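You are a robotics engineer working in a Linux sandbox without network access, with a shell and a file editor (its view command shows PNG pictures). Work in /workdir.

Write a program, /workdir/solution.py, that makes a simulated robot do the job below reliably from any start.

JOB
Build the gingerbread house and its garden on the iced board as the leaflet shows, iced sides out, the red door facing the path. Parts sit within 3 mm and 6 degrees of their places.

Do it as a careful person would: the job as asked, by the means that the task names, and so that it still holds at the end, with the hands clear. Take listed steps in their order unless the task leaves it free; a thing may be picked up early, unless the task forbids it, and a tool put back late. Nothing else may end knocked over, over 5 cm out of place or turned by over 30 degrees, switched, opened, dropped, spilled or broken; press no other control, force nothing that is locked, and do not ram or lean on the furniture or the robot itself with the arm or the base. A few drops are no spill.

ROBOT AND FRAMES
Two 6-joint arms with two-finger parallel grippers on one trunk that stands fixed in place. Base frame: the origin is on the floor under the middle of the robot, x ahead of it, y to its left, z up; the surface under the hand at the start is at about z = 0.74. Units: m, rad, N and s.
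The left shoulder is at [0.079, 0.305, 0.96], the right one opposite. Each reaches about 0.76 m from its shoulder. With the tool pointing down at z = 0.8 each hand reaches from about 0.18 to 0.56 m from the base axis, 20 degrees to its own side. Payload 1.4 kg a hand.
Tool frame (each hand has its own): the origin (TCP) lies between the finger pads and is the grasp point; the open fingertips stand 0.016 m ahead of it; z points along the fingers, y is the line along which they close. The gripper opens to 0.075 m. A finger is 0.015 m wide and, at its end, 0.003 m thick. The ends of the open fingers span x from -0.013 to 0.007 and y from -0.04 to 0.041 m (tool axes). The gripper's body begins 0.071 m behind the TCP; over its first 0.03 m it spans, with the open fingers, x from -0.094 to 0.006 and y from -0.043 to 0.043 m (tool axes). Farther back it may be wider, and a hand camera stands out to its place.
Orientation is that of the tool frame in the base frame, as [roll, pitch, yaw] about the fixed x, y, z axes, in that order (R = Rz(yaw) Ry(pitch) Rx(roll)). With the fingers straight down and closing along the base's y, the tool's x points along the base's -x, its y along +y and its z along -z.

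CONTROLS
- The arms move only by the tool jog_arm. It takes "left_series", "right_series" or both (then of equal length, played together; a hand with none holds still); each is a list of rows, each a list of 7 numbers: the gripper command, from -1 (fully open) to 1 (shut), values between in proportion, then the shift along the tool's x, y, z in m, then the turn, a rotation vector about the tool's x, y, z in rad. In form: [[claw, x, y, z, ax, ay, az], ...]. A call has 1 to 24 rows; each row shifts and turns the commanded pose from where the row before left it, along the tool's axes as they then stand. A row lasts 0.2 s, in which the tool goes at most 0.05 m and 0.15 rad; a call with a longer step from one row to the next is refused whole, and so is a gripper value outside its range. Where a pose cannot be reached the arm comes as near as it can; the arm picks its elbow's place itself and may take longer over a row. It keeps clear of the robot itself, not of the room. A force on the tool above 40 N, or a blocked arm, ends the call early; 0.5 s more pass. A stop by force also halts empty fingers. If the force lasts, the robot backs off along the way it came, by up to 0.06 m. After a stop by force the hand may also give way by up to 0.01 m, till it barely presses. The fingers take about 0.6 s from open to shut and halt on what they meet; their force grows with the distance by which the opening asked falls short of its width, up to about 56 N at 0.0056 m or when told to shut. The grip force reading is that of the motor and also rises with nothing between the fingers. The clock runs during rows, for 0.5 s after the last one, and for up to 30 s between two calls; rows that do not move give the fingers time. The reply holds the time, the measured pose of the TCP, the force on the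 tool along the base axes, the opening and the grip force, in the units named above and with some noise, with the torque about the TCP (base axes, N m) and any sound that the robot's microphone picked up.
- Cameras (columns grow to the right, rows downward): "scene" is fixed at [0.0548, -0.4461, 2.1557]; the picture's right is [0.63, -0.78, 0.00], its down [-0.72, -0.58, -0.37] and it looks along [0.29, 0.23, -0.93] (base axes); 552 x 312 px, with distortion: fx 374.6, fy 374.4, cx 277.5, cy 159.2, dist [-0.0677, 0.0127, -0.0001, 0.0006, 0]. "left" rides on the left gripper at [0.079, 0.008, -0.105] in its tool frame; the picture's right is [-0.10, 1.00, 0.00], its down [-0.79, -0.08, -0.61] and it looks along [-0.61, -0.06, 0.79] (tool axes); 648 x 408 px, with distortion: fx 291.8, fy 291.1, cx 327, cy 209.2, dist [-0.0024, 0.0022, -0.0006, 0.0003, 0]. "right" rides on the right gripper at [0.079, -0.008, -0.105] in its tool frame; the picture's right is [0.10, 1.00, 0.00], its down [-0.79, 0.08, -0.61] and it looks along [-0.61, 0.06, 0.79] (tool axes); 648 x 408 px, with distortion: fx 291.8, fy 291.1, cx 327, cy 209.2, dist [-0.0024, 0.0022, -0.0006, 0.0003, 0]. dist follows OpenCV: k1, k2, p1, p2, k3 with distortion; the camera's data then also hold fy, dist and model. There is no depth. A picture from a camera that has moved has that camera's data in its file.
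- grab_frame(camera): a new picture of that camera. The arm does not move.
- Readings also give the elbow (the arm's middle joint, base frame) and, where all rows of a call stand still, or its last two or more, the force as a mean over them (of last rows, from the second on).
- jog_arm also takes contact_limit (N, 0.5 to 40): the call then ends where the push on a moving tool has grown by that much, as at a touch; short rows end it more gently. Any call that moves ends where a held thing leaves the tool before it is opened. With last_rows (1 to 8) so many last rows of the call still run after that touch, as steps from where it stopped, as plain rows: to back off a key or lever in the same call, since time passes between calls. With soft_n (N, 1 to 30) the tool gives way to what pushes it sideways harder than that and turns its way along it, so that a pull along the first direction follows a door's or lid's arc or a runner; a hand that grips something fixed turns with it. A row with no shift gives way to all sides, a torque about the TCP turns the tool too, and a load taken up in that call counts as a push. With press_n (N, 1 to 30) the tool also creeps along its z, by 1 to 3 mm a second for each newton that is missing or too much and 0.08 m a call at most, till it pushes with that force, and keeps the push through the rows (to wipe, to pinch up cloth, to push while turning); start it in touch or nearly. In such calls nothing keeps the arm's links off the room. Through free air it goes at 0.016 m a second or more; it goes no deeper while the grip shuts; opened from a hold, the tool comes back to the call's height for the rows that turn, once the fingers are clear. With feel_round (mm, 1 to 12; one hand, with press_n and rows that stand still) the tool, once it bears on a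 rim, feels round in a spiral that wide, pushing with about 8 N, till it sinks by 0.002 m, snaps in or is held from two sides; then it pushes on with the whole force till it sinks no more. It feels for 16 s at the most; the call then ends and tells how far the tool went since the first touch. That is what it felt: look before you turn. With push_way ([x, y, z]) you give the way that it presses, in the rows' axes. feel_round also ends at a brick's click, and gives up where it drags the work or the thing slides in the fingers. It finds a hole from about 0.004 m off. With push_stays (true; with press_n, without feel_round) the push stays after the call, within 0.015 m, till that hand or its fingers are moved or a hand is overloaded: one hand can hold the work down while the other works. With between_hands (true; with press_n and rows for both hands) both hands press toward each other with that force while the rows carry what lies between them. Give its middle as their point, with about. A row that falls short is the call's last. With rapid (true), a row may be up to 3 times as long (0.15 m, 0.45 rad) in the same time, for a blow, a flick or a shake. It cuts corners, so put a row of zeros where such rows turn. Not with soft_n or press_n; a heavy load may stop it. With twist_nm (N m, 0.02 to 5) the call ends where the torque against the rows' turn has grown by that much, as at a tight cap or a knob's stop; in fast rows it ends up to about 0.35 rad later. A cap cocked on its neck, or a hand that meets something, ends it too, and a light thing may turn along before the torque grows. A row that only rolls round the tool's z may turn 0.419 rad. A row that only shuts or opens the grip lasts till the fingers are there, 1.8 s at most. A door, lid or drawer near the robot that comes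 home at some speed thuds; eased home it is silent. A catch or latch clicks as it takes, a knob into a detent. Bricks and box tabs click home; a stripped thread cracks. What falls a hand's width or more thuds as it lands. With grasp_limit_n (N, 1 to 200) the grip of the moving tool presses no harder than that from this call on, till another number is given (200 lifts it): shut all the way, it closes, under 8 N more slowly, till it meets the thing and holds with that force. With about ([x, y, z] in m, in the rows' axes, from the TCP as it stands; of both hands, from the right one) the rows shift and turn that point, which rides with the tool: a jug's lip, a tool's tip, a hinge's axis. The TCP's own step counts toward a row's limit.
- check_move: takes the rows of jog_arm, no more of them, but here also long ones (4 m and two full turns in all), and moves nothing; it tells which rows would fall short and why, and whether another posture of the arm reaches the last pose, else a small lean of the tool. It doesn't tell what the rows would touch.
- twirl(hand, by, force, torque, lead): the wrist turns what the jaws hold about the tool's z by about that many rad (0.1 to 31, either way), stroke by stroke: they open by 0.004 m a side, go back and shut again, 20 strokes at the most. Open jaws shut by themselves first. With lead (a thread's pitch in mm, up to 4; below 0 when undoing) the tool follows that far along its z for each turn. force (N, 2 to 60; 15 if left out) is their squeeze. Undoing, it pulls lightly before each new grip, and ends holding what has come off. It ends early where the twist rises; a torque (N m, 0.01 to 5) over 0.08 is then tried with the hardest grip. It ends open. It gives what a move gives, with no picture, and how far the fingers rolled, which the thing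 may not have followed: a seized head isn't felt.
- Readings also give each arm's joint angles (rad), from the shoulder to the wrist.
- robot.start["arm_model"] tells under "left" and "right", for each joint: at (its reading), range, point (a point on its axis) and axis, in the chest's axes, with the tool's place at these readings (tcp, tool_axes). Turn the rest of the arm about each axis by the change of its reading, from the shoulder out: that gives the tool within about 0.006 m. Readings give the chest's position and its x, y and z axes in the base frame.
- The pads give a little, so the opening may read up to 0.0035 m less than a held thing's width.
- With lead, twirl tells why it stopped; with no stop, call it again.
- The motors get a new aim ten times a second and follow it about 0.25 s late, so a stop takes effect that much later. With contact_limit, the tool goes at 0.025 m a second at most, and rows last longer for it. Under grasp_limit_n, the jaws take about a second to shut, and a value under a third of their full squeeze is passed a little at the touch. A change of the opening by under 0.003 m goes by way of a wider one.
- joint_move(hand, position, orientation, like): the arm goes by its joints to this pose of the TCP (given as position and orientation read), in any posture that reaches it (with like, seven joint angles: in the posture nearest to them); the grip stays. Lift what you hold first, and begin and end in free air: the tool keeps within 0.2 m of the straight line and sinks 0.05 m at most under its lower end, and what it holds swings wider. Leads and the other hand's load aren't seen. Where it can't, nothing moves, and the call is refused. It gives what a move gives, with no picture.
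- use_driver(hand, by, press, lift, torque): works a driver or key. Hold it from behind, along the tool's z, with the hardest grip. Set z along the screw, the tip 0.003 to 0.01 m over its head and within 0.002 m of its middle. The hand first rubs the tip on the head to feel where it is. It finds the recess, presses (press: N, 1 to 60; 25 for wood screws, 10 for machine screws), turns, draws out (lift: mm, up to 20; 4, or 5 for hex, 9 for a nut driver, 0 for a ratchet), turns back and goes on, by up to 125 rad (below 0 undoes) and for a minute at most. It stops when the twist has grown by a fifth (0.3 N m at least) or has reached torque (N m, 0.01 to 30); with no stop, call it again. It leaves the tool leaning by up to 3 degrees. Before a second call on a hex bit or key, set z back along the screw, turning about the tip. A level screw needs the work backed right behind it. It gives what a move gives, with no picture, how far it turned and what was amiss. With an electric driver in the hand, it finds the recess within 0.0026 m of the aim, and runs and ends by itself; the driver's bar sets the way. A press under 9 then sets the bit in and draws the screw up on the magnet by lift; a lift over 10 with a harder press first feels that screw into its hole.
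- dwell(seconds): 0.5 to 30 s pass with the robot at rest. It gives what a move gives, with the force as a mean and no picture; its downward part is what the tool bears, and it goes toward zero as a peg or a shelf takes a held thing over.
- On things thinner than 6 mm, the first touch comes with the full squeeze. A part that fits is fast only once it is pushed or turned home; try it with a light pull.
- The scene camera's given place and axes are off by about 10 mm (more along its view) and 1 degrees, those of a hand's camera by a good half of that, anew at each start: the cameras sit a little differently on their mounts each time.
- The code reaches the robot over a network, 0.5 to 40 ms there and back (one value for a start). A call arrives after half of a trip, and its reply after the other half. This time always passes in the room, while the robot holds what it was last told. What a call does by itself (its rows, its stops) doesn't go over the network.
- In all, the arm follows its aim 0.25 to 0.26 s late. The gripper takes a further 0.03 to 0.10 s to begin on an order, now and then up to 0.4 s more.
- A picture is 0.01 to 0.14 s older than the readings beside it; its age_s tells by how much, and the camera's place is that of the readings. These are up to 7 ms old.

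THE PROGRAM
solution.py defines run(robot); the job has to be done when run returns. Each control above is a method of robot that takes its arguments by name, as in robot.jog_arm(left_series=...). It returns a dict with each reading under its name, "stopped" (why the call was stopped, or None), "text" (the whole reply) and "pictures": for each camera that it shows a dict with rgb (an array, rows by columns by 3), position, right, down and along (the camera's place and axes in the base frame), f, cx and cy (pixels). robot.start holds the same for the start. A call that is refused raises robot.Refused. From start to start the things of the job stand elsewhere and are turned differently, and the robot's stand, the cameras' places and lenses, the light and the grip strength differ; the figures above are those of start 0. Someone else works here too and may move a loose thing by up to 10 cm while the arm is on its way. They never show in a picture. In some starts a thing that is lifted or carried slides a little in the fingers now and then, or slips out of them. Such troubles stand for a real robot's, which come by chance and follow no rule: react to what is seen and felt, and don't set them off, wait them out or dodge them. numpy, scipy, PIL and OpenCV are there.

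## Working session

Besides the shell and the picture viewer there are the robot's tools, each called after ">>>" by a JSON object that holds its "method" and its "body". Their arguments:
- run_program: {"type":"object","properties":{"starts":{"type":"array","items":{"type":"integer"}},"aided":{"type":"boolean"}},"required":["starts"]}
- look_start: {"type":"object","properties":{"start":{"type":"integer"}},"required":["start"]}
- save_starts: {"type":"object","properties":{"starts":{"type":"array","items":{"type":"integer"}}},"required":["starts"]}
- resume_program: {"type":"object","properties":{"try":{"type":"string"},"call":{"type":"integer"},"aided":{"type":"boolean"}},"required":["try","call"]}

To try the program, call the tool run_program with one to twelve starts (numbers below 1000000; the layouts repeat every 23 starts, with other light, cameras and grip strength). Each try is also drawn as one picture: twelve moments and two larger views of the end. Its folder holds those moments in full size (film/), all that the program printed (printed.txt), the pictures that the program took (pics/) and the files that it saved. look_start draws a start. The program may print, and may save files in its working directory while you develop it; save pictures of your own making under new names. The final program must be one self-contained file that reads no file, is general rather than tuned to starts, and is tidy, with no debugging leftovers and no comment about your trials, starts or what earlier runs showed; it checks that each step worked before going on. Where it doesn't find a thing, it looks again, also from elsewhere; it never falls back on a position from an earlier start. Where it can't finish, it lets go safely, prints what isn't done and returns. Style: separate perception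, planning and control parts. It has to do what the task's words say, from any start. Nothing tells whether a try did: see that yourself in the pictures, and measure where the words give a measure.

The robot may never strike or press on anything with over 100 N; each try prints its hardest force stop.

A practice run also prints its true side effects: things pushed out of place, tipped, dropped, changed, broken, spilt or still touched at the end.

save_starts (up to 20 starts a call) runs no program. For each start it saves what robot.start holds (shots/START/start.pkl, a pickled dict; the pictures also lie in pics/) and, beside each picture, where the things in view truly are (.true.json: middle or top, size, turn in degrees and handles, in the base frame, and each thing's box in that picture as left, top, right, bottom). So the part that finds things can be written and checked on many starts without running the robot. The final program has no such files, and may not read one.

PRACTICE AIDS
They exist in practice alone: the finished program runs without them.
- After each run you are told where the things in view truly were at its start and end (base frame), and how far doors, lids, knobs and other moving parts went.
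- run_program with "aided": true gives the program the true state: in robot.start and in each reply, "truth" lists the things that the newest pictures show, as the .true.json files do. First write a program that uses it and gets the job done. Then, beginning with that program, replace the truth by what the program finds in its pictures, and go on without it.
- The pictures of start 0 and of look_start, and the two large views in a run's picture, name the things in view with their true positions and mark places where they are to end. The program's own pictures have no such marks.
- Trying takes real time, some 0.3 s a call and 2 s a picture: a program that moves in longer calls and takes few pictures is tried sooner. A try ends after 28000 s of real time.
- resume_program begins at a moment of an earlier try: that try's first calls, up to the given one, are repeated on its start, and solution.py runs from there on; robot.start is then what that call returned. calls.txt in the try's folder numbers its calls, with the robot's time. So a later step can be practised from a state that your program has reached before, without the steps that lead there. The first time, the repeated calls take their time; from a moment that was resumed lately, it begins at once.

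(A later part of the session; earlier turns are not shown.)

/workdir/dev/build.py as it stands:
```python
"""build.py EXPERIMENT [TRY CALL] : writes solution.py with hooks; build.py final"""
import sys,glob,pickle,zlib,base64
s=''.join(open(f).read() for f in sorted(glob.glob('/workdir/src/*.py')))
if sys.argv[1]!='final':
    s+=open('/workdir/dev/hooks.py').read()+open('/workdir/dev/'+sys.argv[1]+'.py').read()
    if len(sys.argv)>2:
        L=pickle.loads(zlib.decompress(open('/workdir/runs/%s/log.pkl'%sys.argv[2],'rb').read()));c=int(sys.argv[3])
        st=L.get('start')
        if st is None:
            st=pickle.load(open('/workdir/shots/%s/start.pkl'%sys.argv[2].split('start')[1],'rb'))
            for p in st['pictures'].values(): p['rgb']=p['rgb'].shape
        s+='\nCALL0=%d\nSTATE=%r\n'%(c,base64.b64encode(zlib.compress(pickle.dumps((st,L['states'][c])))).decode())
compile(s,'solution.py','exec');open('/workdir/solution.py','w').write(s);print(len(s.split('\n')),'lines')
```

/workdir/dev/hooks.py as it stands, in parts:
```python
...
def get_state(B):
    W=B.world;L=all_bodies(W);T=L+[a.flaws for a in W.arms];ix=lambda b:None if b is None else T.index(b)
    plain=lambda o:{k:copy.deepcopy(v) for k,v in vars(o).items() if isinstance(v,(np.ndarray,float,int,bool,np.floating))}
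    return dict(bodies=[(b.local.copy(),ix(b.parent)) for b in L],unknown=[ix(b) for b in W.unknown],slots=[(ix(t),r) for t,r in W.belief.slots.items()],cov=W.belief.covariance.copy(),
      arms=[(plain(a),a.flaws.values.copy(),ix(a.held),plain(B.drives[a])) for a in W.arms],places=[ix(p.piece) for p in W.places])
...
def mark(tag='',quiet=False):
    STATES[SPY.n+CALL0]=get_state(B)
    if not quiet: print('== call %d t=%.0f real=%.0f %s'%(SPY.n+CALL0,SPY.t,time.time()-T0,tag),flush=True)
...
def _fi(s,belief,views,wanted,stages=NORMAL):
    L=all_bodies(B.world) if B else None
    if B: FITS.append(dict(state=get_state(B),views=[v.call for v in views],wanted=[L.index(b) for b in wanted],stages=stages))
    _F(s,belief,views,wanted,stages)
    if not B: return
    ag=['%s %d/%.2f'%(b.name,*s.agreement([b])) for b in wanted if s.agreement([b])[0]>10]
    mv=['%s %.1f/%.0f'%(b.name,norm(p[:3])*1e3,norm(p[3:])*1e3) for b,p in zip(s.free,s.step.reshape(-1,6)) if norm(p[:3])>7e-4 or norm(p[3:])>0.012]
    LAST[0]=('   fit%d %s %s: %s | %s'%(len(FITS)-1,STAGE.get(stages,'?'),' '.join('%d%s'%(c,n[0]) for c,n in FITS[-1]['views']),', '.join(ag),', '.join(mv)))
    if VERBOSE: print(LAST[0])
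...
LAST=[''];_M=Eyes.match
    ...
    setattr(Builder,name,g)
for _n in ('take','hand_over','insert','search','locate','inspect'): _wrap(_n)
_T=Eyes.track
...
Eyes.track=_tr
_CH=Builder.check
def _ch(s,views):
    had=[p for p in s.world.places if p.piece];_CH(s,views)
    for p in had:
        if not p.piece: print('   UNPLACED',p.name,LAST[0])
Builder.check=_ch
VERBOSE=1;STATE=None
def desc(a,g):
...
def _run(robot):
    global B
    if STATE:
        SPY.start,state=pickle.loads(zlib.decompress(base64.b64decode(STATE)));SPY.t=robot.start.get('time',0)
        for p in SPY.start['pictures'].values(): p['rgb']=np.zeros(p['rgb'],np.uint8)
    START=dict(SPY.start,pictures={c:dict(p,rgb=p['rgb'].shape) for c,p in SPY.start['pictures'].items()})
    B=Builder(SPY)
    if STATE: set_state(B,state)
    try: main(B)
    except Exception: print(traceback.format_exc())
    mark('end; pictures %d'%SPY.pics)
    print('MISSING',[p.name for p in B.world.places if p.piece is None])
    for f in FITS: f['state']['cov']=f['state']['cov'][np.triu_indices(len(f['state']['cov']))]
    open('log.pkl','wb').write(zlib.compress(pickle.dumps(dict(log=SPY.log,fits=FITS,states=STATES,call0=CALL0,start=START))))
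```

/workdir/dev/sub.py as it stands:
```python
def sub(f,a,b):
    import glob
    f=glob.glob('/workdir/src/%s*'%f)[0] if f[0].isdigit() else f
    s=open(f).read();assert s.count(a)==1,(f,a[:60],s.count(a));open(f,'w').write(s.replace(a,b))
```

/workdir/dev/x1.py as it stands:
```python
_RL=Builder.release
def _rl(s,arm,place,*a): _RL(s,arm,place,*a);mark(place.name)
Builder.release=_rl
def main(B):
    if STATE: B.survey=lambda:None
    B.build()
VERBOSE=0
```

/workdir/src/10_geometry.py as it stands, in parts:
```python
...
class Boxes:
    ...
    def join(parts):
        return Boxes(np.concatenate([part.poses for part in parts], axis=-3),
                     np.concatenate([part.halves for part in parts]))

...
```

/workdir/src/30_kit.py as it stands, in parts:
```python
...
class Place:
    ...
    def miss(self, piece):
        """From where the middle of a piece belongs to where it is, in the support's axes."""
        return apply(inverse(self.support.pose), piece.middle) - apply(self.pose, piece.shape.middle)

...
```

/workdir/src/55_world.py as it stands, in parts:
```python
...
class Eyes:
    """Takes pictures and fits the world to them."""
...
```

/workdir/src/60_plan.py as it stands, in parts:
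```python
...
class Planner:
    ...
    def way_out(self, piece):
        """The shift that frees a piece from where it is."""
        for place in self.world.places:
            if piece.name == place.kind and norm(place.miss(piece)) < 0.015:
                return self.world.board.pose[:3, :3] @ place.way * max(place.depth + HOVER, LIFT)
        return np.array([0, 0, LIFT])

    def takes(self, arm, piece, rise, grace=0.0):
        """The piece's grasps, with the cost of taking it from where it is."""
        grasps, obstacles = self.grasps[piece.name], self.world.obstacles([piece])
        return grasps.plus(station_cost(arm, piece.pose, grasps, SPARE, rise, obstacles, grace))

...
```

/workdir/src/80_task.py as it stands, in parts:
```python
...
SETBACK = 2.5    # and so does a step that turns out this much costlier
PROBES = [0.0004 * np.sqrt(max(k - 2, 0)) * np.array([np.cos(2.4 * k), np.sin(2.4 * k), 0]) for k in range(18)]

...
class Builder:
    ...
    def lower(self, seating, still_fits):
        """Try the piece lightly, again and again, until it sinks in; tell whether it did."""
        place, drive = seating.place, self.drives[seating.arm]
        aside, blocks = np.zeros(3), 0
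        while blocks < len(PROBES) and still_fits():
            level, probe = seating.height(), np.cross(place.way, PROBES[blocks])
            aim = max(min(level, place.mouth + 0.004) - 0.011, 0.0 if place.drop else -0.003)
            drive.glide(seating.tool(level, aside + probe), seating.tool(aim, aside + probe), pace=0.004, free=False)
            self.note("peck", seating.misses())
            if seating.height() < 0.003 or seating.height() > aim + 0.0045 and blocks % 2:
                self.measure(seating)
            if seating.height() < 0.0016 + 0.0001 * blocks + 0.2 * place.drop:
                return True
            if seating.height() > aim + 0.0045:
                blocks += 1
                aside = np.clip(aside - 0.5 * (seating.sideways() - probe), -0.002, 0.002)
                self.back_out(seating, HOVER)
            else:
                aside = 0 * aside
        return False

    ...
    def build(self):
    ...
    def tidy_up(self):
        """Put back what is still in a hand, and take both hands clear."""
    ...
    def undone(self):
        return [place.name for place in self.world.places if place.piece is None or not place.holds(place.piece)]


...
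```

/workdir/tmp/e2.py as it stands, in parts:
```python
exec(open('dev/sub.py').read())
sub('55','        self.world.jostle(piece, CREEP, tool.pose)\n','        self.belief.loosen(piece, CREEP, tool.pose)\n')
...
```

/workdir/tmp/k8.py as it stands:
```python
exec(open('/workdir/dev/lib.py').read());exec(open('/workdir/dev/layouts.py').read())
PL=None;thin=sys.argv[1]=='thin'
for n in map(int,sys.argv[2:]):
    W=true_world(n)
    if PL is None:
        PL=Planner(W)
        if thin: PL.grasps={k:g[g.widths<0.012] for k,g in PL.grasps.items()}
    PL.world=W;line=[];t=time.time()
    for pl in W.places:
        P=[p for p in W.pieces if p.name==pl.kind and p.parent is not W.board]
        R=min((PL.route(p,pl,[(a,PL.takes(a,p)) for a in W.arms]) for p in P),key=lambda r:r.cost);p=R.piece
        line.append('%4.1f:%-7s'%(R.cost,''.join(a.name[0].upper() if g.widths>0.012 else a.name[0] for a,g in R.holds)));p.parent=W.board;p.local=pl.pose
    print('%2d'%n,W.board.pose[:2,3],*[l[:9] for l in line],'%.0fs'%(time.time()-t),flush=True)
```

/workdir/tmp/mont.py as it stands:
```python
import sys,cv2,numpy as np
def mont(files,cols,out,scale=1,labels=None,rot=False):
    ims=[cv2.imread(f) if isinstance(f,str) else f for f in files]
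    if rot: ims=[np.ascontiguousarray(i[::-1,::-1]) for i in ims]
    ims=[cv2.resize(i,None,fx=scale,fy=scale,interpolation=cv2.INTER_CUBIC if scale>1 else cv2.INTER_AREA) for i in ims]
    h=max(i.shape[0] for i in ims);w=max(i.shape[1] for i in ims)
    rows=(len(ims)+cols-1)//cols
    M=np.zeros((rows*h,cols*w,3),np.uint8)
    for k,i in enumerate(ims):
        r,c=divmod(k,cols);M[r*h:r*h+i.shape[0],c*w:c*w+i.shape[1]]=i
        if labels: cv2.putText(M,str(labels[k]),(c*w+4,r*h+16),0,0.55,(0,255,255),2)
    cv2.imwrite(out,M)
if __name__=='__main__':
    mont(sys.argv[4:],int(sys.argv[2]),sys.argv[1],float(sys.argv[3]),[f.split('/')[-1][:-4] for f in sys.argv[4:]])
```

```bash
cd /workdir; cat src/40_vision.py
```

```text
# ============================================================================
# Perception: draw the model, and move it until its edges meet the picture's
# ============================================================================

NEAR = 0.01
HIDDEN = list(PAINT).index("hidden")
TABLE = list(PAINT).index("table")
COLOURS = np.array(list(PAINT.values()), np.float32)


def spread(counts):
    """For runs of the given lengths: each item's run, and its place in it."""
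    run = np.repeat(np.arange(len(counts)), counts)
    return run, np.arange(len(run)) - (np.cumsum(counts) - counts)[run]


def clip_near(starts, ends, owners):
    """Cut the faces' edges off at the camera's near plane."""
    keep = (starts[:, 2] > NEAR) | (ends[:, 2] > NEAR)
    starts, ends, owners = starts[keep], ends[keep], owners[keep]
    swap = (starts[:, 2] <= NEAR)[:, None]
    starts, ends = np.where(swap, ends, starts), np.where(swap, starts, ends)
    cut = np.flatnonzero(ends[:, 2] <= NEAR)
    if len(cut) == 0:
        return starts, ends, owners
    a, b = starts[cut], ends[cut]
    ends[cut] = a + (b - a) * ((NEAR - a[:, 2]) / (b[:, 2] - a[:, 2]))[:, None]
    anchor = np.zeros((owners.max() + 1, 3))
    anchor[owners[cut]] = ends[cut]
    return np.r_[starts, ends[cut]], np.r_[ends, anchor[owners[cut]]], np.r_[owners, owners[cut]]


def rasterise(starts, ends, owners, planes, lens, size):
    """Index of the nearest face at each pixel; face 0 is the backdrop."""
    width, height = size
    starts, ends, owners = clip_near(starts, ends, owners)
    a, b = (p[:, :2] / p[:, 2:] * lens[:2] + lens[2:] for p in (starts, ends))
    top = np.clip(np.ceil(np.minimum(a[:, 1], b[:, 1])), 0, height).astype(int)
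    bottom = np.clip(np.ceil(np.maximum(a[:, 1], b[:, 1])), 0, height).astype(int)
    edge, step = spread(bottom - top)
    row, a, b = top[edge] + step, a[edge], b[edge]
    cross = a[:, 0] + (row - a[:, 1]) / (b[:, 1] - a[:, 1]) * (b[:, 0] - a[:, 0])
    column = np.clip(np.ceil(cross), 0, width).astype(np.int64)
    order = np.sort((owners[edge].astype(np.int64) << 24) | (row << 12) | column)
    face, row, left = order[::2] >> 24, (order[::2] >> 12) & 4095, order[::2] & 4095
    length = (order[1::2] & 4095) - left
    plane = planes[face]
    nearness = (plane[:, 0] * (left - lens[2]) / lens[0]
                + plane[:, 1] * (row - lens[3]) / lens[1] + plane[:, 2])
    first = ((np.clip(nearness, 0, 200) * 2 ** 30).astype(np.int64) << 16) | face
    slope = (np.clip(plane[:, 0] / lens[0], -200, 200) * 2 ** 30).astype(np.int64) << 16
    before = np.cumsum(length) - length
    count = np.arange(length.sum())
    keys = np.repeat(first - slope * before, length) + np.repeat(slope, length) * count
    buffer = np.zeros(width * height, np.int64)
    np.maximum.at(buffer, np.repeat(row * width + left - before, length) + count, keys)
    return (buffer & 65535).astype(np.int32).reshape(height, width)


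def scaled_lens(lens, scale):
    return np.r_[lens[:2] * scale, (lens[2:] + 0.5) * scale - 0.5]


class Drawing:
    """The bodies as a camera would see them, drawn at twice the resolution."""

    def __init__(self, view, shrink):
        to_camera = inverse(view.camera.pose)
        self.lens = scaled_lens(view.lens, 1 / shrink)
        self.size = (view.size[0] // shrink, view.size[1] // shrink)
        up = to_camera[:3, 2]
        planes = [[up / (up @ apply(to_camera, (0, 0, TABLE_Z)))]]
        paints, bodies, rises = [[TABLE]], [[-1]], [[1.0]]
        starts, ends, owners, total = [], [], [], 1
        for index, body in enumerate(view.bodies):
            shape, pose = body.shape, to_camera @ body.pose
            normals = shape.normals @ pose[:3, :3].T
            reach = np.sum(normals * apply(pose, shape.centres), axis=1)
            shown = (reach < -1e-5)[shape.owners]
            starts.append(apply(pose, shape.starts[shown]))
            ends.append(apply(pose, shape.ends[shown]))
            owners.append(shape.owners[shown] + total)
            planes.append(normals / np.minimum(reach, -1e-5)[:, None])
            paints.append(shape.paints)
            bodies.append(np.full(len(reach), index))
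            rises.append(normals @ up)
            total += len(reach)
        self.planes, self.paints, self.bodies, self.rises = map(
            np.concatenate, (planes, paints, bodies, rises))
        self.faces = rasterise(
            *map(np.concatenate, (starts, ends, owners)), self.planes,
            scaled_lens(self.lens, 2), (2 * self.size[0], 2 * self.size[1]))

    def paint(self, photo, learn):
        """Colour the faces; with learn, as their insides look in the photo."""
        light = np.interp(self.rises, (-1, 0, 1), (0.35, 0.62, 1.0))
        colours = COLOURS[self.paints] * light[:, None]
        if learn:
            faces = self.faces.astype(np.float32)
            kernel = np.ones((7, 7), np.uint8)
            inside = (cv2.erode(faces, kernel) == cv2.dilate(faces, kernel))[::2, ::2]
            face, seen = self.faces[::2, ::2][inside], photo[inside]
            area = np.bincount(face, minlength=len(colours))[:, None]
            sums = np.stack([np.bincount(face, seen[:, c], len(colours)) for c in range(3)], 1)
            weight = np.sqrt(area) * (self.paints != HIDDEN)[:, None]
            gain = (((sums / np.maximum(area, 1) * weight).sum(axis=0) + 1)
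                    / ((colours * weight).sum(axis=0) + 1))
            self.gain = np.clip(gain, 0.5, 1.6)
            colours = colours * self.gain
            trust = np.where(np.abs(sums - area * colours).max(axis=1, keepdims=True)
                             < 90 * area, 1.0, 0.0)
            colours = (sums * trust + 4 * colours) / (area * trust + 4)
        picture = colours.astype(np.float32)[self.faces]
        return cv2.resize(picture, self.size, interpolation=cv2.INTER_AREA)

    def rays(self):
        """Each pixel's line of sight, and the inverse depth of what it meets."""
        grid = np.stack(np.meshgrid(*map(np.arange, self.size)), axis=-1) - 0.25
        rays = np.dstack([(grid - self.lens[2:]) / self.lens[:2], np.ones(grid.shape[:2])])
        return rays, np.sum(rays * self.planes[self.faces[::2, ::2]], axis=2)

    def nearest_face(self, pixels, normals):
        """The face in front at each edge pixel, and its point in the camera's axes."""
        rays = np.c_[(pixels - self.lens[2:]) / self.lens[:2], np.ones(len(pixels))]
        best, face = np.full(len(pixels), 0.2), np.zeros(len(pixels), int)
        for side in (-1.0, 0.0, 1.0):
            fine = np.rint((pixels + side * normals) * 2 + 0.5).astype(int)
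            here = self.faces[fine[:, 1], fine[:, 0]]
            nearness = np.sum(self.planes[here] * (rays + np.c_[
                side * normals / self.lens[:2], np.zeros(len(pixels))]), axis=1)
            closer = (nearness > best) & (here > 0)
            best, face = np.where(closer, nearness, best), np.where(closer, here, face)
        return face, rays / best[:, None]


class View:
    """A picture freed of distortion, with its camera and the bodies it may show."""

    def __init__(self, picture, camera, bodies):
        self.camera, self.bodies = camera, list(bodies)
        self.lens = np.array([picture["f"], picture.get("fy", picture["f"]),
                              picture["cx"], picture["cy"]], float)
        fx, fy, cx, cy = self.lens
        matrix = np.array([[fx, 0, cx], [0, fy, cy], [0, 0, 1]])
        rgb = np.asarray(picture["rgb"], np.float32)
        self.size = (rgb.shape[1], rgb.shape[0])
        maps = cv2.initUndistortRectifyMap(
            matrix, np.asarray(picture.get("dist", np.zeros(5)), float), None, matrix,
            self.size, cv2.CV_32FC1)
        self.photo = cv2.remap(rgb, *maps, cv2.INTER_CUBIC, borderMode=cv2.BORDER_REPLICATE)

    def but(self, **changes):
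        view = copy.copy(self)
        vars(view).update(changes)
        return view

    def shrunk(self, shrink):
        size = (self.size[0] // shrink, self.size[1] // shrink)
        return cv2.resize(self.photo[:size[1] * shrink, :size[0] * shrink], size,
                          interpolation=cv2.INTER_AREA)

    def project(self, points):
        seen = apply(inverse(self.camera.pose), points)
        return seen[..., :2] / np.maximum(seen[..., 2:], NEAR) * self.lens[:2] + self.lens[2:]


def edge_pixels(picture, allowed):
    """Ridge pixels of the colour gradient, thinned out, with their normals."""
    gx, gy = (cv2.Sobel(picture, cv2.CV_32F, dx, 1 - dx, scale=0.125) for dx in (1, 0))
    xx, xy, yy = (cv2.transform(g, np.ones((1, 3))) for g in (gx * gx, gx * gy, gy * gy))
    strength = np.sqrt(xx + yy)
    rows, columns = np.nonzero((strength > 7) & allowed)
    xx, xy, yy = (cv2.blur(g, (3, 3))[rows, columns] for g in (xx, xy, yy))
    angle = 0.5 * np.arctan2(2 * xy, xx - yy)
    normals = np.c_[np.cos(angle), np.sin(angle)]
    dx, dy = np.rint(normals).astype(int).T
    here = strength[rows, columns]
    keep = ((here >= strength[rows + dy, columns + dx]) & (here > strength[rows - dy, columns - dx])
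            & (np.hypot(xx - yy, 2 * xy) > 0.6 * (xx + yy)))
    rows, columns, normals = rows[keep], columns[keep], normals[keep]
    pick = np.unique((rows // 3) * 1000 + columns // 3, return_index=True)[1]
    return np.c_[columns[pick], rows[pick]].astype(float), normals[pick]


def unshaded(picture):
    """Shadows change brightness but not hue, so brightness is made to count less."""
    return cv2.transform(np.log(np.maximum(picture, 0) + 30), 260 * (np.eye(3) - 0.2))


def slopes(picture, pixels, normals, reach):
    """Colour gradient along each normal, in steps of half a pixel."""
    along = np.arange(-2 * reach - 1, 2 * reach + 2) / 2
    total = 0
    for side in (-0.8, 0.8):
        base = pixels + side * normals[:, ::-1] * (1, -1)
        grid = (base[:, None] + along[None, :, None] * normals[:, None]).astype(np.float32)
        total = total + cv2.remap(picture, grid, None, cv2.INTER_LINEAR,
                                  borderMode=cv2.BORDER_REPLICATE)
    return (total[:, 2:] - total[:, :-2]) / 2


class Edges:
    """Model edges in one view, each with its likeness to the photo along its normal."""

    WINDOW = 3

    def __init__(self, view, wanted, shrink, reach=0, learn=False):
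        drawing, photo = Drawing(view, shrink), view.shrunk(shrink) if reach else None
        model = cv2.GaussianBlur(drawing.paint(photo, learn), (0, 0), 0.9)
        is_wanted = np.array([body in wanted for body in view.bodies] + [False])
        coarse = drawing.faces[::2, ::2]
        allowed = cv2.dilate(is_wanted[drawing.bodies][coarse].astype(np.uint8), np.ones((3, 3))) > 0
        allowed &= cv2.dilate((drawing.paints == HIDDEN)[coarse].astype(np.uint8), np.ones((7, 7))) == 0
        allowed[:4], allowed[-4:], allowed[:, :4], allowed[:, -4:] = False, False, False, False
        pixels, normals = edge_pixels(model, allowed)
        face, points = drawing.nearest_face(pixels, normals)
        keep = is_wanted[drawing.bodies[face]]
        self.view, self.shrink, self.reach, self.lens = view, shrink, reach, drawing.lens
        self.pixels, self.normals, self.points = pixels[keep], normals[keep], points[keep]
        self.bodies = drawing.bodies[face[keep]]
        self.likeness = np.zeros((0, 4 * reach + 1))
        if len(self.pixels) and reach:
            self.likeness = self.compare(unshaded(model), unshaded(cv2.GaussianBlur(photo, (0, 0), 0.6)))

    def compare(self, model, photo):
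        pattern = slopes(model, self.pixels, self.normals, self.WINDOW)
        seen = slopes(photo, self.pixels, self.normals, self.WINDOW + self.reach)
        taper = np.hanning(pattern.shape[1] + 4)[2:-2].astype(np.float32)
        windows = np.lib.stride_tricks.sliding_window_view
        product = np.einsum("nsck,nkc->ns", windows(seen, len(taper), axis=1),
                            pattern * taper[:, None])
        own = (np.sum(pattern ** 2, axis=2) @ taper)[:, None]
        other = windows(np.sum(seen ** 2, axis=2), len(taper), axis=1) @ taper
        return product / np.sqrt(own * (other + 0.06 * own + 20) + 1e-6)

    def pull(self, pose):
        """Shift of each edge along its normal, if it were nudged along with this frame."""
        x, y, z = self.points.T
        nx, ny = (self.normals * self.lens[:2]).T
        to_frame = inverse(pose) @ self.view.camera.pose
        force = np.c_[nx / z, ny / z, -(nx * x + ny * y) / z ** 2] @ to_frame[:3, :3].T
        return np.c_[force, np.cross(apply(to_frame, self.points), force)]

    def jacobian(self, free):
        """Shift of each edge along its normal for a nudge of each free body."""
        columns = []
        for body in free:
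            carried = np.array([other.rides_on(body) for other in self.view.bodies], float)
            sign = carried[self.bodies] - self.view.camera.rides_on(body)
            columns.append(self.pull(body.pose) * sign[:, None])
        return np.hstack(columns)

    def information(self, bodies, pose):
        """What the edges of these bodies tell about a nudge of them all."""
        rows = (self.pull(pose) * np.sqrt(self.worth())[:, None])[self.of(bodies)]
        return rows.T @ rows

    def of(self, bodies):
        return np.array([body in bodies for body in self.view.bodies])[self.bodies]

    def worth(self):
        """Each edge's weight; the many edges of one body share their errors."""
        return 2.0 / (1 + np.bincount(self.bodies)[self.bodies] / 40)

    def found(self):
        middle = 2 * self.reach
        return self.likeness[:, middle - 2:middle + 3].max(axis=1) > 0.7


class Belief:
    """The joint uncertainty of all that is estimated; each thing holds its own mean."""

    def __init__(self):
        self.slots = {}
        self.covariance = np.zeros((0, 0))

    def rows(self, things):
        return np.concatenate([self.slots[thing] for thing in things])

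    def about(self, things):
        rows = self.rows(things)
        return self.covariance[np.ix_(rows, rows)]

    def doubt(self, thing, sigma, pivot=None):
        """Forget what was learnt of a thing and give it this uncertainty."""
        if thing not in self.slots:
            self.slots[thing] = len(self.covariance) + np.arange(len(sigma))
            self.covariance = np.pad(self.covariance, (0, len(sigma)))
        self.covariance[self.slots[thing]] = self.covariance[:, self.slots[thing]] = 0
        self.loosen(thing, sigma, pivot)

    def loosen(self, thing, sigma, pivot=None):
        """Add uncertainty, in the thing's own axes or in those of a pivot's pose."""
        rows, root = self.slots[thing], np.diag(sigma)
        if pivot is not None:
            local = inverse(thing.pose) @ pivot
            axes = local[:3, :3]
            root = np.block([[axes, np.cross(local[:3, 3], axes.T).T], [0 * axes, axes]]) @ root
        self.covariance[np.ix_(rows, rows)] += root @ root.T

    def predict(self, thing, sources, gain, noise):
< truncated lines 303-322 >
...ovariance)
    root = root @ np.linalg.svd(jacobian @ root, full_matrices=False)[2][:7].T
    soft = cv2.GaussianBlur(cv2.dilate(merit.astype(np.float32), np.ones((1, 3))), (9, 1), 1.6)
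    soft = np.pad(soft - 0.7 * soft.mean(axis=1, keepdims=True), ((0, 0), (1, 1)))
    rows = np.arange(len(merit))[:, None]
    best = np.zeros(root.shape[1])
    for scale in (1.0, 1.0, 1.0, 0.5, 0.3, 0.15):
        draws = best + scale * rng.standard_normal((300, len(best)))
        draws[0] = best
        moves = (jacobian @ centre)[:, None] + (jacobian @ root) @ draws.T
        index = np.clip(np.rint(2 * (moves + reach)).astype(int) + 1, 0, soft.shape[1] - 1)
        best = draws[np.argmax(soft[rows, index].sum(axis=0) - 0.5 * np.sum(draws ** 2, axis=1))]
    return centre + root @ best


def solve_step(edge_sets, free, centre, covariance, search):
    """One nudge of all free bodies; returns it with its covariance."""
    information = np.linalg.inv(covariance)
    jacobian = np.vstack([edges.jacobian(free) for edges in edge_sets])
    likeness = np.vstack([edges.likeness for edges in edge_sets])
    worth = np.concatenate([edges.worth() for edges in edge_sets])
    if len(likeness) < 5:
        return centre, covariance
    reach = edge_sets[0].reach
    merit = np.clip(likeness, 0, 1) ** 3
    step = best_guess(merit, jacobian, centre, covariance, reach) if search else 0 * centre
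    before, here, after = likeness[:, :-2], likeness[:, 1:-1], likeness[:, 2:]
    peak = np.where((here > before) & (here >= after) & (here > 0.5), merit[:, 1:-1], 0)
    place = (np.arange(1, likeness.shape[1] - 1) - 2 * reach
             + 0.5 * (after - before) / np.maximum(2 * here - before - after, 1e-6)) / 2
    rows = np.arange(len(likeness))
    for width in (3.0, 2.2, 1.6, 1.2, 1.0, 0.8, 0.8):
        miss = place - (jacobian @ step)[:, None]
        weights = peak / (1 + (miss / width) ** 2) ** 2
        choice = weights.argmax(axis=1)
        weight = weights[rows, choice] * worth
        hessian = information + (jacobian * weight[:, None]).T @ jacobian
        step = np.linalg.solve(hessian, information @ centre
                               + jacobian.T @ (weight * np.where(weight > 0, place[rows, choice], 0)))
    return step, np.linalg.inv(hessian)


def uncertain(belief, views, wanted):
    """The estimated bodies on which the wanted ones' places in the views depend."""
    ends = list(wanted) + [view.camera for view in views]
    return [thing for thing in belief.slots if any(end.rides_on(thing) for end in ends)]


# Stages of a fit: shrink factor, reach in pixels, search, learn the colours.
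ROUGH = ((4, 12, True, False), (2, 6, False, False), (1, 4, False, True), (1, 3, False, True))
NORMAL = ((2, 8, True, False), (1, 4, False, True), (1, 3, False, True))
FINE = ((1, 6, True, True), (1, 3, False, True))


class Fit:
    """The poses at which the wanted bodies match all the views; accept() adopts them."""

    def __init__(self, belief, views, wanted, stages=NORMAL):
        self.belief, self.views = belief, views
        self.free = uncertain(belief, views, wanted)
        means = [body.local for body in self.free]
        for shrink, reach, search, learn in stages:
            self.edges = [Edges(view, wanted, shrink, reach, learn) for view in views]
            centre = np.concatenate([offset(b.local, mean) for b, mean in zip(self.free, means)])
            step, self.covariance = solve_step(
                self.edges, self.free, centre, belief.about(self.free), search)
            for body, part in zip(self.free, step.reshape(-1, 6)):
                body.move(part)
        self.step = np.concatenate([offset(mean, b.local) for b, mean in zip(self.free, means)])
        for body, mean in zip(self.free, means):
            body.local = mean

    def accept(self):
        self.belief.update(self.free, self.step, self.covariance)

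    def finds(self, bodies):
        """Which of the bodies' edges were found: by the hand that holds them, and by others."""
        own, fair = [np.zeros(0, bool)], [np.zeros(0, bool)]
        for edges in self.edges:
            held = all(body.parent is edges.view.camera.parent for body in bodies)
            (own if held else fair).append(edges.found()[edges.of(bodies)])
        return np.concatenate(own), np.concatenate(fair)

    def agreement(self, bodies):
        """Number of the bodies' edges in sight, and the share of them that was found.

        A hand's own camera sees its load only edge-on, so another view counts first."""
        own, fair = self.finds(bodies)
        found = fair if len(fair) >= 40 else np.r_[own, fair]
        return len(found), found.sum() / max(len(found), 1)

    def merit(self, bodies):
        own, fair = self.finds(bodies)
        return np.sum(fair - 0.4) + 0.5 * np.sum(own - 0.4)


def hues(colours, brightness=0.1):
    red, green, blue = np.moveaxis(np.log(np.maximum(colours, 0) + 25), -1, 0)
    return np.stack([red - green, blue - green, brightness * (red + green)], axis=-1).astype(np.float32)


class Ground:
    """A view spread out over the table, for finding things that lie anywhere on it."""

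    LOW, HIGH = np.array([0.1, -0.8]), np.array([0.95, 0.8])

    def __init__(self, view, cell):
        self.view, self.cell = view, cell
        grid = self.grid(self.LOW, self.HIGH)
        pixels = view.project(grid).astype(np.float32)
        free = (Drawing(view, 1).faces[::2, ::2] == 0).astype(np.uint8)
        self.valid = cv2.remap(cv2.erode(free, np.ones((5, 5))), pixels, None,
                               cv2.INTER_NEAREST).astype(np.float32)
        colours = self.features(view.photo, pixels)
        greens = colours[(self.valid > 0) & (colours[..., 0] < -0.12)]
        table = np.median(greens, axis=0) if len(greens) else 0
        self.colours = (colours - table).astype(np.float32) * self.valid[..., None]

    def grid(self, low, high):
        x, y = np.meshgrid(*(np.arange(a, b, self.cell) for a, b in zip(low, high)))
        return np.stack([x, y, np.full(x.shape, TABLE_Z + 0.015)], axis=-1)

    @staticmethod
    def features(picture, pixels):
        flat = cv2.remap(picture, pixels, None, cv2.INTER_LINEAR, borderMode=cv2.BORDER_REPLICATE)
        return hues(cv2.GaussianBlur(flat, (0, 0), 1.0), 0.2)

    def likeness(self, body, members, radius):
        """For each cell, how like the body in its present turn the things there are."""
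        middle, eye = body.pose[:3, 3], self.view.camera.pose[:3, 3]
        along = (middle - eye) / norm(middle - eye)
        right = np.cross(along, (0.01, 0, 1))
        right /= norm(right)
        camera = Body("", local=frame(eye, np.c_[right, np.cross(along, right), along]))
        focus = 45 * norm(middle - eye) / radius
        view = self.view.but(camera=camera, bodies=members, size=(128, 128),
                             lens=np.array([focus, focus, 64, 64]))
        drawing = Drawing(view, 1)
        half = int(radius / self.cell)
        pixels = view.project(self.grid(middle[:2] - half * self.cell,
                                        middle[:2] + (half + 0.5) * self.cell)).astype(np.float32)
        pattern = self.features(drawing.paint(None, False), pixels)
        pattern -= self.features(np.tile(COLOURS[TABLE], (2, 2, 1)), pixels)
        shape = cv2.remap((drawing.faces[::2, ::2] > 0).astype(np.uint8), pixels, None, cv2.INTER_NEAREST)
        mask = cv2.dilate(shape, np.ones((9, 9))).astype(np.float32)

        def overlap(field, kernel):
            return cv2.filter2D(field, -1, kernel.astype(np.float32), borderType=cv2.BORDER_CONSTANT)

        own = np.sum(pattern ** 2, axis=2)
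        product = sum(overlap(self.colours[..., c], pattern[..., c]) for c in range(3))
        return 2 * product / (overlap(np.sum(self.colours ** 2, axis=2), mask)
                              + 0.8 * overlap(self.valid, own) + 0.2 * own.sum() + 1e-6)

    def peaks(self, body, members, radius, yaws, count, within=np.inf):
        """The likeliest poses of the body, turned by one of the yaws and shifted."""
        home, scores = body.local, []
        for yaw in yaws:
            body.local = frame(home[:3, 3], rot((0, 0, yaw)) @ home[:3, :3])
            scores.append(self.likeness(body, members, radius))
        body.local = home
        cells = self.grid(self.LOW, self.HIGH)[..., :2]
        best = np.where(np.linalg.norm(cells - home[:2, 3], axis=2) < within, np.max(scores, axis=0), 0)
        found = []
        for _ in range(count):
            cell = np.unravel_index(best.argmax(), best.shape)
            yaw = yaws[np.argmax([score[cell] for score in scores])]
            found.append((best[cell], frame(np.r_[cells[cell], home[2, 3]], rot((0, 0, yaw)) @ home[:3, :3])))
            best[np.linalg.norm(cells - cells[cell], axis=2) < 0.6 * radius] = 0
        return found

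    def candidates(self, body, members, radius, yaws):
        """Search all the table, then again near each find, from where it looks different."""
        home, found = body.local, []
        for _, pose in self.peaks(body, members, radius, yaws[::2], 3):
            body.local = frame(pose[:3, 3], home[:3, :3])
            found += self.peaks(body, members, radius, yaws, 1, 0.6 * radius)
        body.local = home
        return sorted(found, key=lambda find: -find[0])


@functools.lru_cache(maxsize=None)
def patches(shape):
    """Small patches all over a shape: their middles, their normals times area, their hues."""
    extent, parts = np.ptp(shape.corners, axis=0), []
    cell = min(np.sqrt(extent[0] * extent[2] / 130), 0.006)
    size = 4 * int(extent.max() / cell + 3)
    for axes in [turn(x=k * 90 * DEG) for k in range(4)] + [turn(y=k * 90 * DEG) for k in (-1, 1)]:
        camera = Body("", local=shifts(shape.middle) @ axes @ shift(z=-2.0))
        drawing = Drawing(types.SimpleNamespace(
            camera=camera, bodies=[Body("", shape)], size=(size, size),
            lens=np.array([8 / cell, 8 / cell, size / 2, size / 2])), 1)
        (rays, nearness), faces = drawing.rays(), drawing.faces[::2, ::2]
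        solid = (faces > 0)[..., None]
        fields = np.dstack([rays / np.maximum(nearness, 0.1)[..., None], COLOURS[drawing.paints[faces]], solid])
        sums = (fields * solid).reshape(size // 4, 4, size // 4, 4, 7).mean(axis=(1, 3)).reshape(-1, 7)
        sums = sums[sums[:, 6] > 0.3]
        means = sums / sums[:, 6:]
        parts.append(np.c_[apply(camera.pose, means[:, :3]), np.outer(sums[:, 6], -axes[:3, 2]) * cell ** 2,
                           hues(0.65 * means[:, 3:6])])
    return np.split(np.concatenate(parts).astype(np.float32), 3, axis=1)


class Surprise:
    """What a view shows that the model does not explain, for finding a piece by its colours."""

    SPREAD = 0.16

    def __init__(self, view, piece):
        view = view.but(bodies=[body for body in view.bodies if body is not piece])
        drawing, photo = Drawing(view, 2), view.shrunk(2)
        model = drawing.paint(photo, True)
        seen, expected = (hues(cv2.GaussianBlur(p, (0, 0), 1.0) / drawing.gain) for p in (photo, model))
        surprise = cv2.erode(self.distance(seen, expected).clip(0, 2.5), np.ones((3, 3)))
        self.rays, nearness = drawing.rays()
        self.fields = np.dstack([seen, surprise, nearness]).astype(np.float32)
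        self.to_camera, self.lens = inverse(view.camera.pose), drawing.lens.astype(np.float32)

    def distance(self, hue, other):
        return np.sum((hue - other) ** 2, axis=-1) / self.SPREAD ** 2

    def at(self, points):
        """Hue and surprise at points in the camera's axes, and whether they are in sight."""
        depth = np.maximum(points[..., 2], NEAR)
        u, v = ((points[..., k] / depth * self.lens[k] + self.lens[2 + k] + 0.5).astype(np.int32) for k in (0, 1))
        height, width = self.fields.shape[:2]
        fields = self.fields[v.clip(0, height - 1), u.clip(0, width - 1)]
        in_sight = (u >= 0) & (u < width) & (v >= 0) & (v < height) & (fields[..., 4] * (depth - 0.006) < 1)
        return fields[..., :3], fields[..., 3], in_sight & (depth > 0.04)

    def blobs(self, shape, count=2):
        """Points on the known things, behind the largest surprises in the colours of a piece."""
        hue, surprise, nearness = np.split(self.fields, (3, 4), axis=2)
        points = apply(inverse(self.to_camera), self.rays / np.maximum(nearness, 0.8))
        on_table = np.all((points > np.r_[Ground.LOW, 0.7]) & (points < np.r_[Ground.HIGH, 0.9]), axis=2)
        unlike = np.min([self.distance(hue, own) for own in patches(shape)[2][::8]], axis=0)
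        weights = (on_table * np.maximum(surprise[..., 0] - unlike - 0.7, 0))
        chosen = np.flatnonzero(weights)
        if len(chosen) == 0:
            return []
        points, weights = points.reshape(-1, 3)[chosen], (weights / nearness[..., 0] ** 2).ravel()[chosen]
        seeds, radius, found = points[::len(points) // 300 + 1], 0.5 * np.ptp(shape.corners, axis=0).max(), []
        near = np.linalg.norm(seeds[:, None] - points, axis=2) < radius
        while len(found) < count and weights.any():
            members = near[np.argmax(near @ weights)]
            found.append(np.average(points[members], axis=0, weights=weights[members] + 1e-9))
            weights = weights * ~members
        return found

    def score(self, shape, poses):
        """For each pose, how much of the surprise a piece there would explain."""
        middles, areas, own = patches(shape)
        poses, scores = (self.to_camera @ poses).astype(np.float32), []
        areas = areas * np.sum(poses[0, :3, 3] ** 2)
        for part in np.array_split(poses, len(poses) // 300 + 1):
            axes = part[:, :3, :3].transpose(0, 2, 1)
            points = middles @ axes + part[:, None, :3, 3]
            facing = np.maximum(-np.sum((areas @ axes) * points, axis=2), 0) / np.sum(points ** 2, axis=2) ** 1.5
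            hue, surprise, in_sight = self.at(points)
            scores.append(np.sum(facing * in_sight * (surprise - self.distance(hue, own).clip(0, 4)), axis=1))
        return np.concatenate(scores)


def hunt(surprises, shape, poses, pivot, sigma, count=3):
    """The few poses, near the given ones, at which a piece best explains the surprises."""
    rng = np.random.default_rng(0)
    for scale, keep in ((1.0, 24), (0.6, 12), (0.35, 6), (0.2, count), (0, count)):
        scores = sum(surprise.score(shape, poses) for surprise in surprises)
        corners, best = poses[:, :3, :3] @ shape.corners.T + poses[:, :3, 3:], []
        while len(best) < keep and np.isfinite(scores).any():
            best.append(scores.argmax())
            scores[np.abs(corners - corners[best[-1]]).max(axis=(1, 2)) < 0.008] = -np.inf
        if scale:
            steps = np.r_[np.zeros((1, 6)), scale * sigma * rng.standard_normal((60, 6))]
            poses = np.concatenate([pivot @ nudges(steps) @ inverse(pivot) @ pose for pose in poses[best]])
    return poses[best]
```

```bash
cd /workdir; cat dev/replay.py; cat dev/fit.py; cat dev/pic.py; ls -la runs | tail -8; du -sh runs/040*; df -h . | tail -1; free -m
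```

```text
"""Offline: restore a run's fit and draw it.  exec(open('dev/replay.py').read()); R=Replay('025')"""
exec(open('/workdir/dev/lib.py').read())
sys.path.insert(0,'/workdir/dev')
import zlib
from pic import pics_of
_h=open('/workdir/dev/hooks.py').read()
exec(_h[_h.index('def all_bodies'):_h.index('def mark')])
_PL=[]
class Replay:
    def __init__(s,run):
        s.dir,s.L,s.P=pics_of(run);st=copy.deepcopy(s.L['start'])
        for c,p in st['pictures'].items():
            f=s.dir+'/pics/000_%s.png'%c
            p['rgb']=cv2.imread(f)[:,:,::-1].copy() if _g.glob(f) else np.zeros(p['rgb'],np.uint8)
        class R: start=st
        s.B=Builder(R);s.W=s.B.world
    def reply(s,call): return s.L['log'][call-1-s.L['call0']][2]
    def view(s,call,cam=None):
        W=s.W
        if call==0:
            cam=cam or 'scene';p=s.B.start['pictures'][cam]
        else:
            name,kw,k=s.L['log'][call-1-s.L['call0']];cam=kw['camera']
            p=dict(k['pictures'][cam],rgb=cv2.imread(s.P[call])[:,:,::-1].copy())
        return View(p,{'scene':W.overhead,'left':W.arms[0].camera,'right':W.arms[1].camera}[cam],W.bodies())
    def at(s,call): set_state(s.B,s.L['states'][call])
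    def before_fit(s,i):
        f=s.L['fits'][i];S=dict(f['state']);c=S['cov']
        if c.ndim==1:
            n=int((np.sqrt(8*len(c)+1)-1)/2);M=np.zeros((n,n));M[np.triu_indices(n)]=c;S['cov']=M+M.T-np.diag(M.diagonal())
        set_state(s.B,S);L=all_bodies(s.W)
        return [s.view(*v) for v in f['views']],[L[k] for k in f['wanted']],f['stages']
    def fit(s,i):
        V,wanted,stages=s.before_fit(i);F=Fit(s.W.belief,V,wanted,stages);F.accept();return F
def crop(I,box,scale=1):
    x0,y0,x1,y1=[int(v*scale) for v in box];return I[y0:y1,x0:x1]
def photo(v):
    I=np.clip(v.photo,0,255).astype(np.uint8)[:,:,::-1];return np.ascontiguousarray(I[::-1,::-1] if v.size[0]>600 else I)
def outline(v,s=4,bodies=None):
    """photo enlarged, with the model's face borders"""
    w=v.but(lens=scaled_lens(v.lens,s/2),size=(v.size[0]*s//2,v.size[1]*s//2));D=Drawing(w,1);F=D.faces
    I=cv2.resize(np.clip(v.photo,0,255).astype(np.uint8)[:,:,::-1],None,fx=s,fy=s,interpolation=cv2.INTER_CUBIC)
    key=D.bodies[F]*100+D.paints[F]
    e=np.zeros(F.shape,bool);e[1:]|=key[1:]!=key[:-1];e[:,1:]|=key[:,1:]!=key[:,:-1]
    I[e]=(0.4*I[e]+0.6*np.array([255,255,0])).astype(np.uint8)
    return np.ascontiguousarray(I[::-1,::-1]) if v.size[0]>600 else I
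"""fit.py RUN fitindex... : photo, model, overlay for each view"""
exec(open('/workdir/dev/replay.py').read())
R=Replay(sys.argv[1]);ims=[]
for i in sys.argv[2:]:
    F=R.fit(int(i))
    for e in F.edges:
        v=e.view.but(bodies=R.W.bodies());o=overlay(e,1)
        ims+=[o,synth(v)]
mont(ims,2,'tmp/a.png')
"""pic.py RUN cols scale call[:cam][:x0,y0,x1,y1] ... -> tmp/a.png ; calls are hook call numbers"""
import os
if os.path.exists("/workdir/tmp/a.png"): os.remove("/workdir/tmp/a.png")
import sys,glob,json,cv2,numpy as np,re
sys.path.insert(0,'/workdir/tmp')
from mont import mont
import pickle,zlib
def pics_of(run):
    d=sorted(glob.glob('/workdir/runs/%s*'%run))[0]
    L=pickle.loads(zlib.decompress(open(d+'/log.pkl','rb').read()))
    fs=[f for f in sorted(glob.glob(d+'/pics/*.png'),key=lambda f:int(f.split('/')[-1].split('_')[0])) if not f.split('/')[-1].startswith('000_')]
    calls=[(i+1+L['call0'],kw['camera']) for i,(n,kw,k) in enumerate(L['log']) if n=='grab_frame']
    fs=fs[len(fs)-len(calls):] if calls else []
    P={c:f for (c,cam),f in zip(calls,fs)}
    for (c,cam),f in zip(calls,fs): assert cam in f,(c,cam,f)
    return d,L,P
if __name__=='__main__':
    d,L,P=pics_of(sys.argv[1]);ims=[];lab=[]
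    for a in sys.argv[4:]:
        p=a.split(':');f=P[int(p[0])];I=cv2.imread(f)
        if 'scene' not in f: I=np.ascontiguousarray(I[::-1,::-1])
        if len(p)>1: x0,y0,x1,y1=map(int,p[1].split(','));I=I[y0:y1,x0:x1]
        ims.append(I);lab.append(p[0]+f.split('_')[-1][0])
    mont(ims,int(sys.argv[2]),'/workdir/tmp/a.png',float(sys.argv[3]),lab)
drwxr-xr-x  2 agent agent 4096 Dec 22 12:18 037_start2
drwxr-xr-x  2 agent agent 4096 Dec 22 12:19 038_start2
drwxr-xr-x  2 agent agent 4096 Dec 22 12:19 039_start2
drwxr-xr-x  2 agent agent 4096 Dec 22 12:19 039_start21
drwxr-xr-x  2 agent agent 4096 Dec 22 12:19 040_start11
drwxr-xr-x  2 agent agent 4096 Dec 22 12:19 040_start2
drwxr-xr-x  2 agent agent 4096 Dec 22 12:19 040_start21
drwxr-xr-x  2 agent agent 4096 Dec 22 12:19 040_start22
30M	runs/040_start11
25M	runs/040_start2
1.6M	runs/040_start21
20M	runs/040_start22
/dev/vda        252G  1.8G   80G   3% /
               total        used        free      shared  buff/cache   available
Mem:            3984         212        3872          13          47        3771
Swap:              0           0           0
```

```bash
cd /workdir; cat > tmp/e3.py <<'EOF'
exec(open('dev/sub.py').read())
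H='/workdir/dev/hooks.py'
sub(H,"""    if B: FITS.append(dict(state=get_state(B),views""","""    if B: S=get_state(B);S['cov']=S['cov'][np.triu_indices(len(S['cov']))].astype(np.float32)
    if B: FITS.append(dict(state=S,views""")
sub(H,"""    for f in FITS: f['state']['cov']=f['state']['cov'][np.triu_indices(len(f['state']['cov']))]
""","")
sub(H,"""_CH=Builder.check
def _ch(s,views):
    had=[p for p in s.world.places if p.piece];_CH(s,views)
    for p in had:
        if not p.piece: print('   UNPLACED',p.name,LAST[0])
Builder.check=_ch
""","""_CH=Builder.inspect
def _ch(s):
    had=[p for p in s.world.places if p.piece];_CH(s)
    print('   misses',' '.join('%s(%.1f %.1f %.1f)'%(p.name,*p.miss(p.piece)*1e3) for p in s.world.places if p.piece))
    for p in had:
        if not p.piece: print('   UNPLACED',p.name,LAST[0])
Builder.inspect=_ch
_RV=Eyes.review
def _rv(s,views):
    r=_RV(s,views)
    if not r or min(r.values())<0.55: print('   REVIEW',LAST[0])
    return r
Eyes.review=_rv
""")
sub(H,"('take','hand_over','insert','search','locate','inspect')","('take','hand_over','insert','search','locate','inspect','adjust')")
sub(H,"""def _rl(s,arm,place,*a): _RL(s,arm,place,*a);mark(place.name)""","""def _rl(s,seating): _RL(s,seating);mark(seating.place.name)""")
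sub(H,"""    print('MISSING',[p.name for p in B.world.places if p.piece is None])""","""    print('MISSING',B.undone(),'cpu %.0f'%time.process_time())""")
open('/workdir/dev/x1.py','w').write('''
def main(B):
    if STATE: B.survey=lambda:None
    B.build();B.tidy_up()
VERBOSE=0
''')
sub('80',"""PROBES = [0.0004 * np.sqrt(max(k - 2, 0)) * np.array([np.cos(2.4 * k), np.sin(2.4 * k), 0]) for k in range(18)]""",
"""PROBES = [0.0004 * np.sqrt(max(k - 2, 0)) * np.array([np.cos(2.4 * k), np.sin(2.4 * k)]) for k in range(18)]""")
sub('80',"""np.cross(place.way, PROBES[blocks])""","""PROBES[blocks] @ [np.cross((0, 1, 0), place.way), (0, 1, 0)]""")
sub('/workdir/tmp/k8.py',"PL.takes(a,p)","PL.takes(a,p,PL.way_out(p))")
EOF
python3 tmp/e3.py; cat dev/layouts.py; python3 dev/build.py x1; (timeout 550 python3 tmp/k8.py all 0 1 2 3 4 5 6 7 8 9 10 11 > tmp/k8a.txt 2>&1 &  timeout 550 python3 tmp/k8.py all 12 13 14 15 16 17 18 19 20 21 22 > tmp/k8b.txt 2>&1; wait); cat tmp/k8a.txt tmp/k8b.txt
```

```text
BOARDS={}
def true_world(n):
    st=start_of(n);W=World(st);T=truth_of(n);F=pickle.load(open('/workdir/tmp/found_all.pkl','rb'))[n]
    for r in W.racks: x,y,a=T[r.name];r.local=shift(x,y,RACK_Z)@turn(z=a*DEG)
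    err=np.mean([F[r.name][:2,3]-r.local[:2,3] for r in W.racks if r.name in F],axis=0)
    if 'board' in T: b=T['board'][:2]
    else:
        b=F['board'][:2,3]-err if 'board' in F else np.array([0.555,-0.05])
        b=(0.505+round((b[0]-0.505)/0.05)*0.05,round(b[1]/0.05)*0.05)
    W.board.local=shift(*b,BOARD_Z)@FACING
    W.unknown=[]
    if 'leaflet' in F: W.leaflet.local=shift(*(-err),0)@F['leaflet']
    else: W.unknown=[W.leaflet]
    return W
2809 lines
Traceback (most recent call last):
  File "/workdir/tmp/k8.py", line 11, in <module>
    R=min((PL.route(p,pl,[(a,PL.takes(a,p)) for a in W.arms]) for p in P),key=lambda r:r.cost);p=R.piece
  File "/workdir/tmp/k8.py", line 11, in <genexpr>
    R=min((PL.route(p,pl,[(a,PL.takes(a,p)) for a in W.arms]) for p in P),key=lambda r:r.cost);p=R.piece
                             ~~~~~~~~^^^^^
TypeError: Planner.takes() missing 1 required positional argument: 'rise'
Traceback (most recent call last):
  File "/workdir/tmp/k8.py", line 11, in <module>
    R=min((PL.route(p,pl,[(a,PL.takes(a,p)) for a in W.arms]) for p in P),key=lambda r:r.cost);p=R.piece
  File "/workdir/tmp/k8.py", line 11, in <genexpr>
    R=min((PL.route(p,pl,[(a,PL.takes(a,p)) for a in W.arms]) for p in P),key=lambda r:r.cost);p=R.piece
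                             ~~~~~~~~^^^^^
TypeError: Planner.takes() missing 1 required positional argument: 'rise'Traceback (most recent call last):
  File "/workdir/tmp/e3.py", line 28, in <module>
    sub(H,"""def _rl(s,arm,place,*a): _RL(s,arm,place,*a);mark(place.name)""","""def _rl(s,seating): _RL(s,seating);mark(seating.place.name)""")
    ~~~^^^^^^^^^^^^^^^^^^^^^^^^^^^^^^^^^^^^^^^^^^^^^^^^^^^^^^^^^^^^^^^^^^^^^^^^^^^^^^^^^^^^^^^^^^^^^^^^^^^^^^^^^^^^^^^^^^^^^^^^^^^^^^^^^^^^^^^^^
  File "<string>", line 4, in sub
AssertionError: ('/workdir/dev/hooks.py', 'def _rl(s,arm,place,*a): _RL(s,arm,place,*a);mark(place.name', 0)
```

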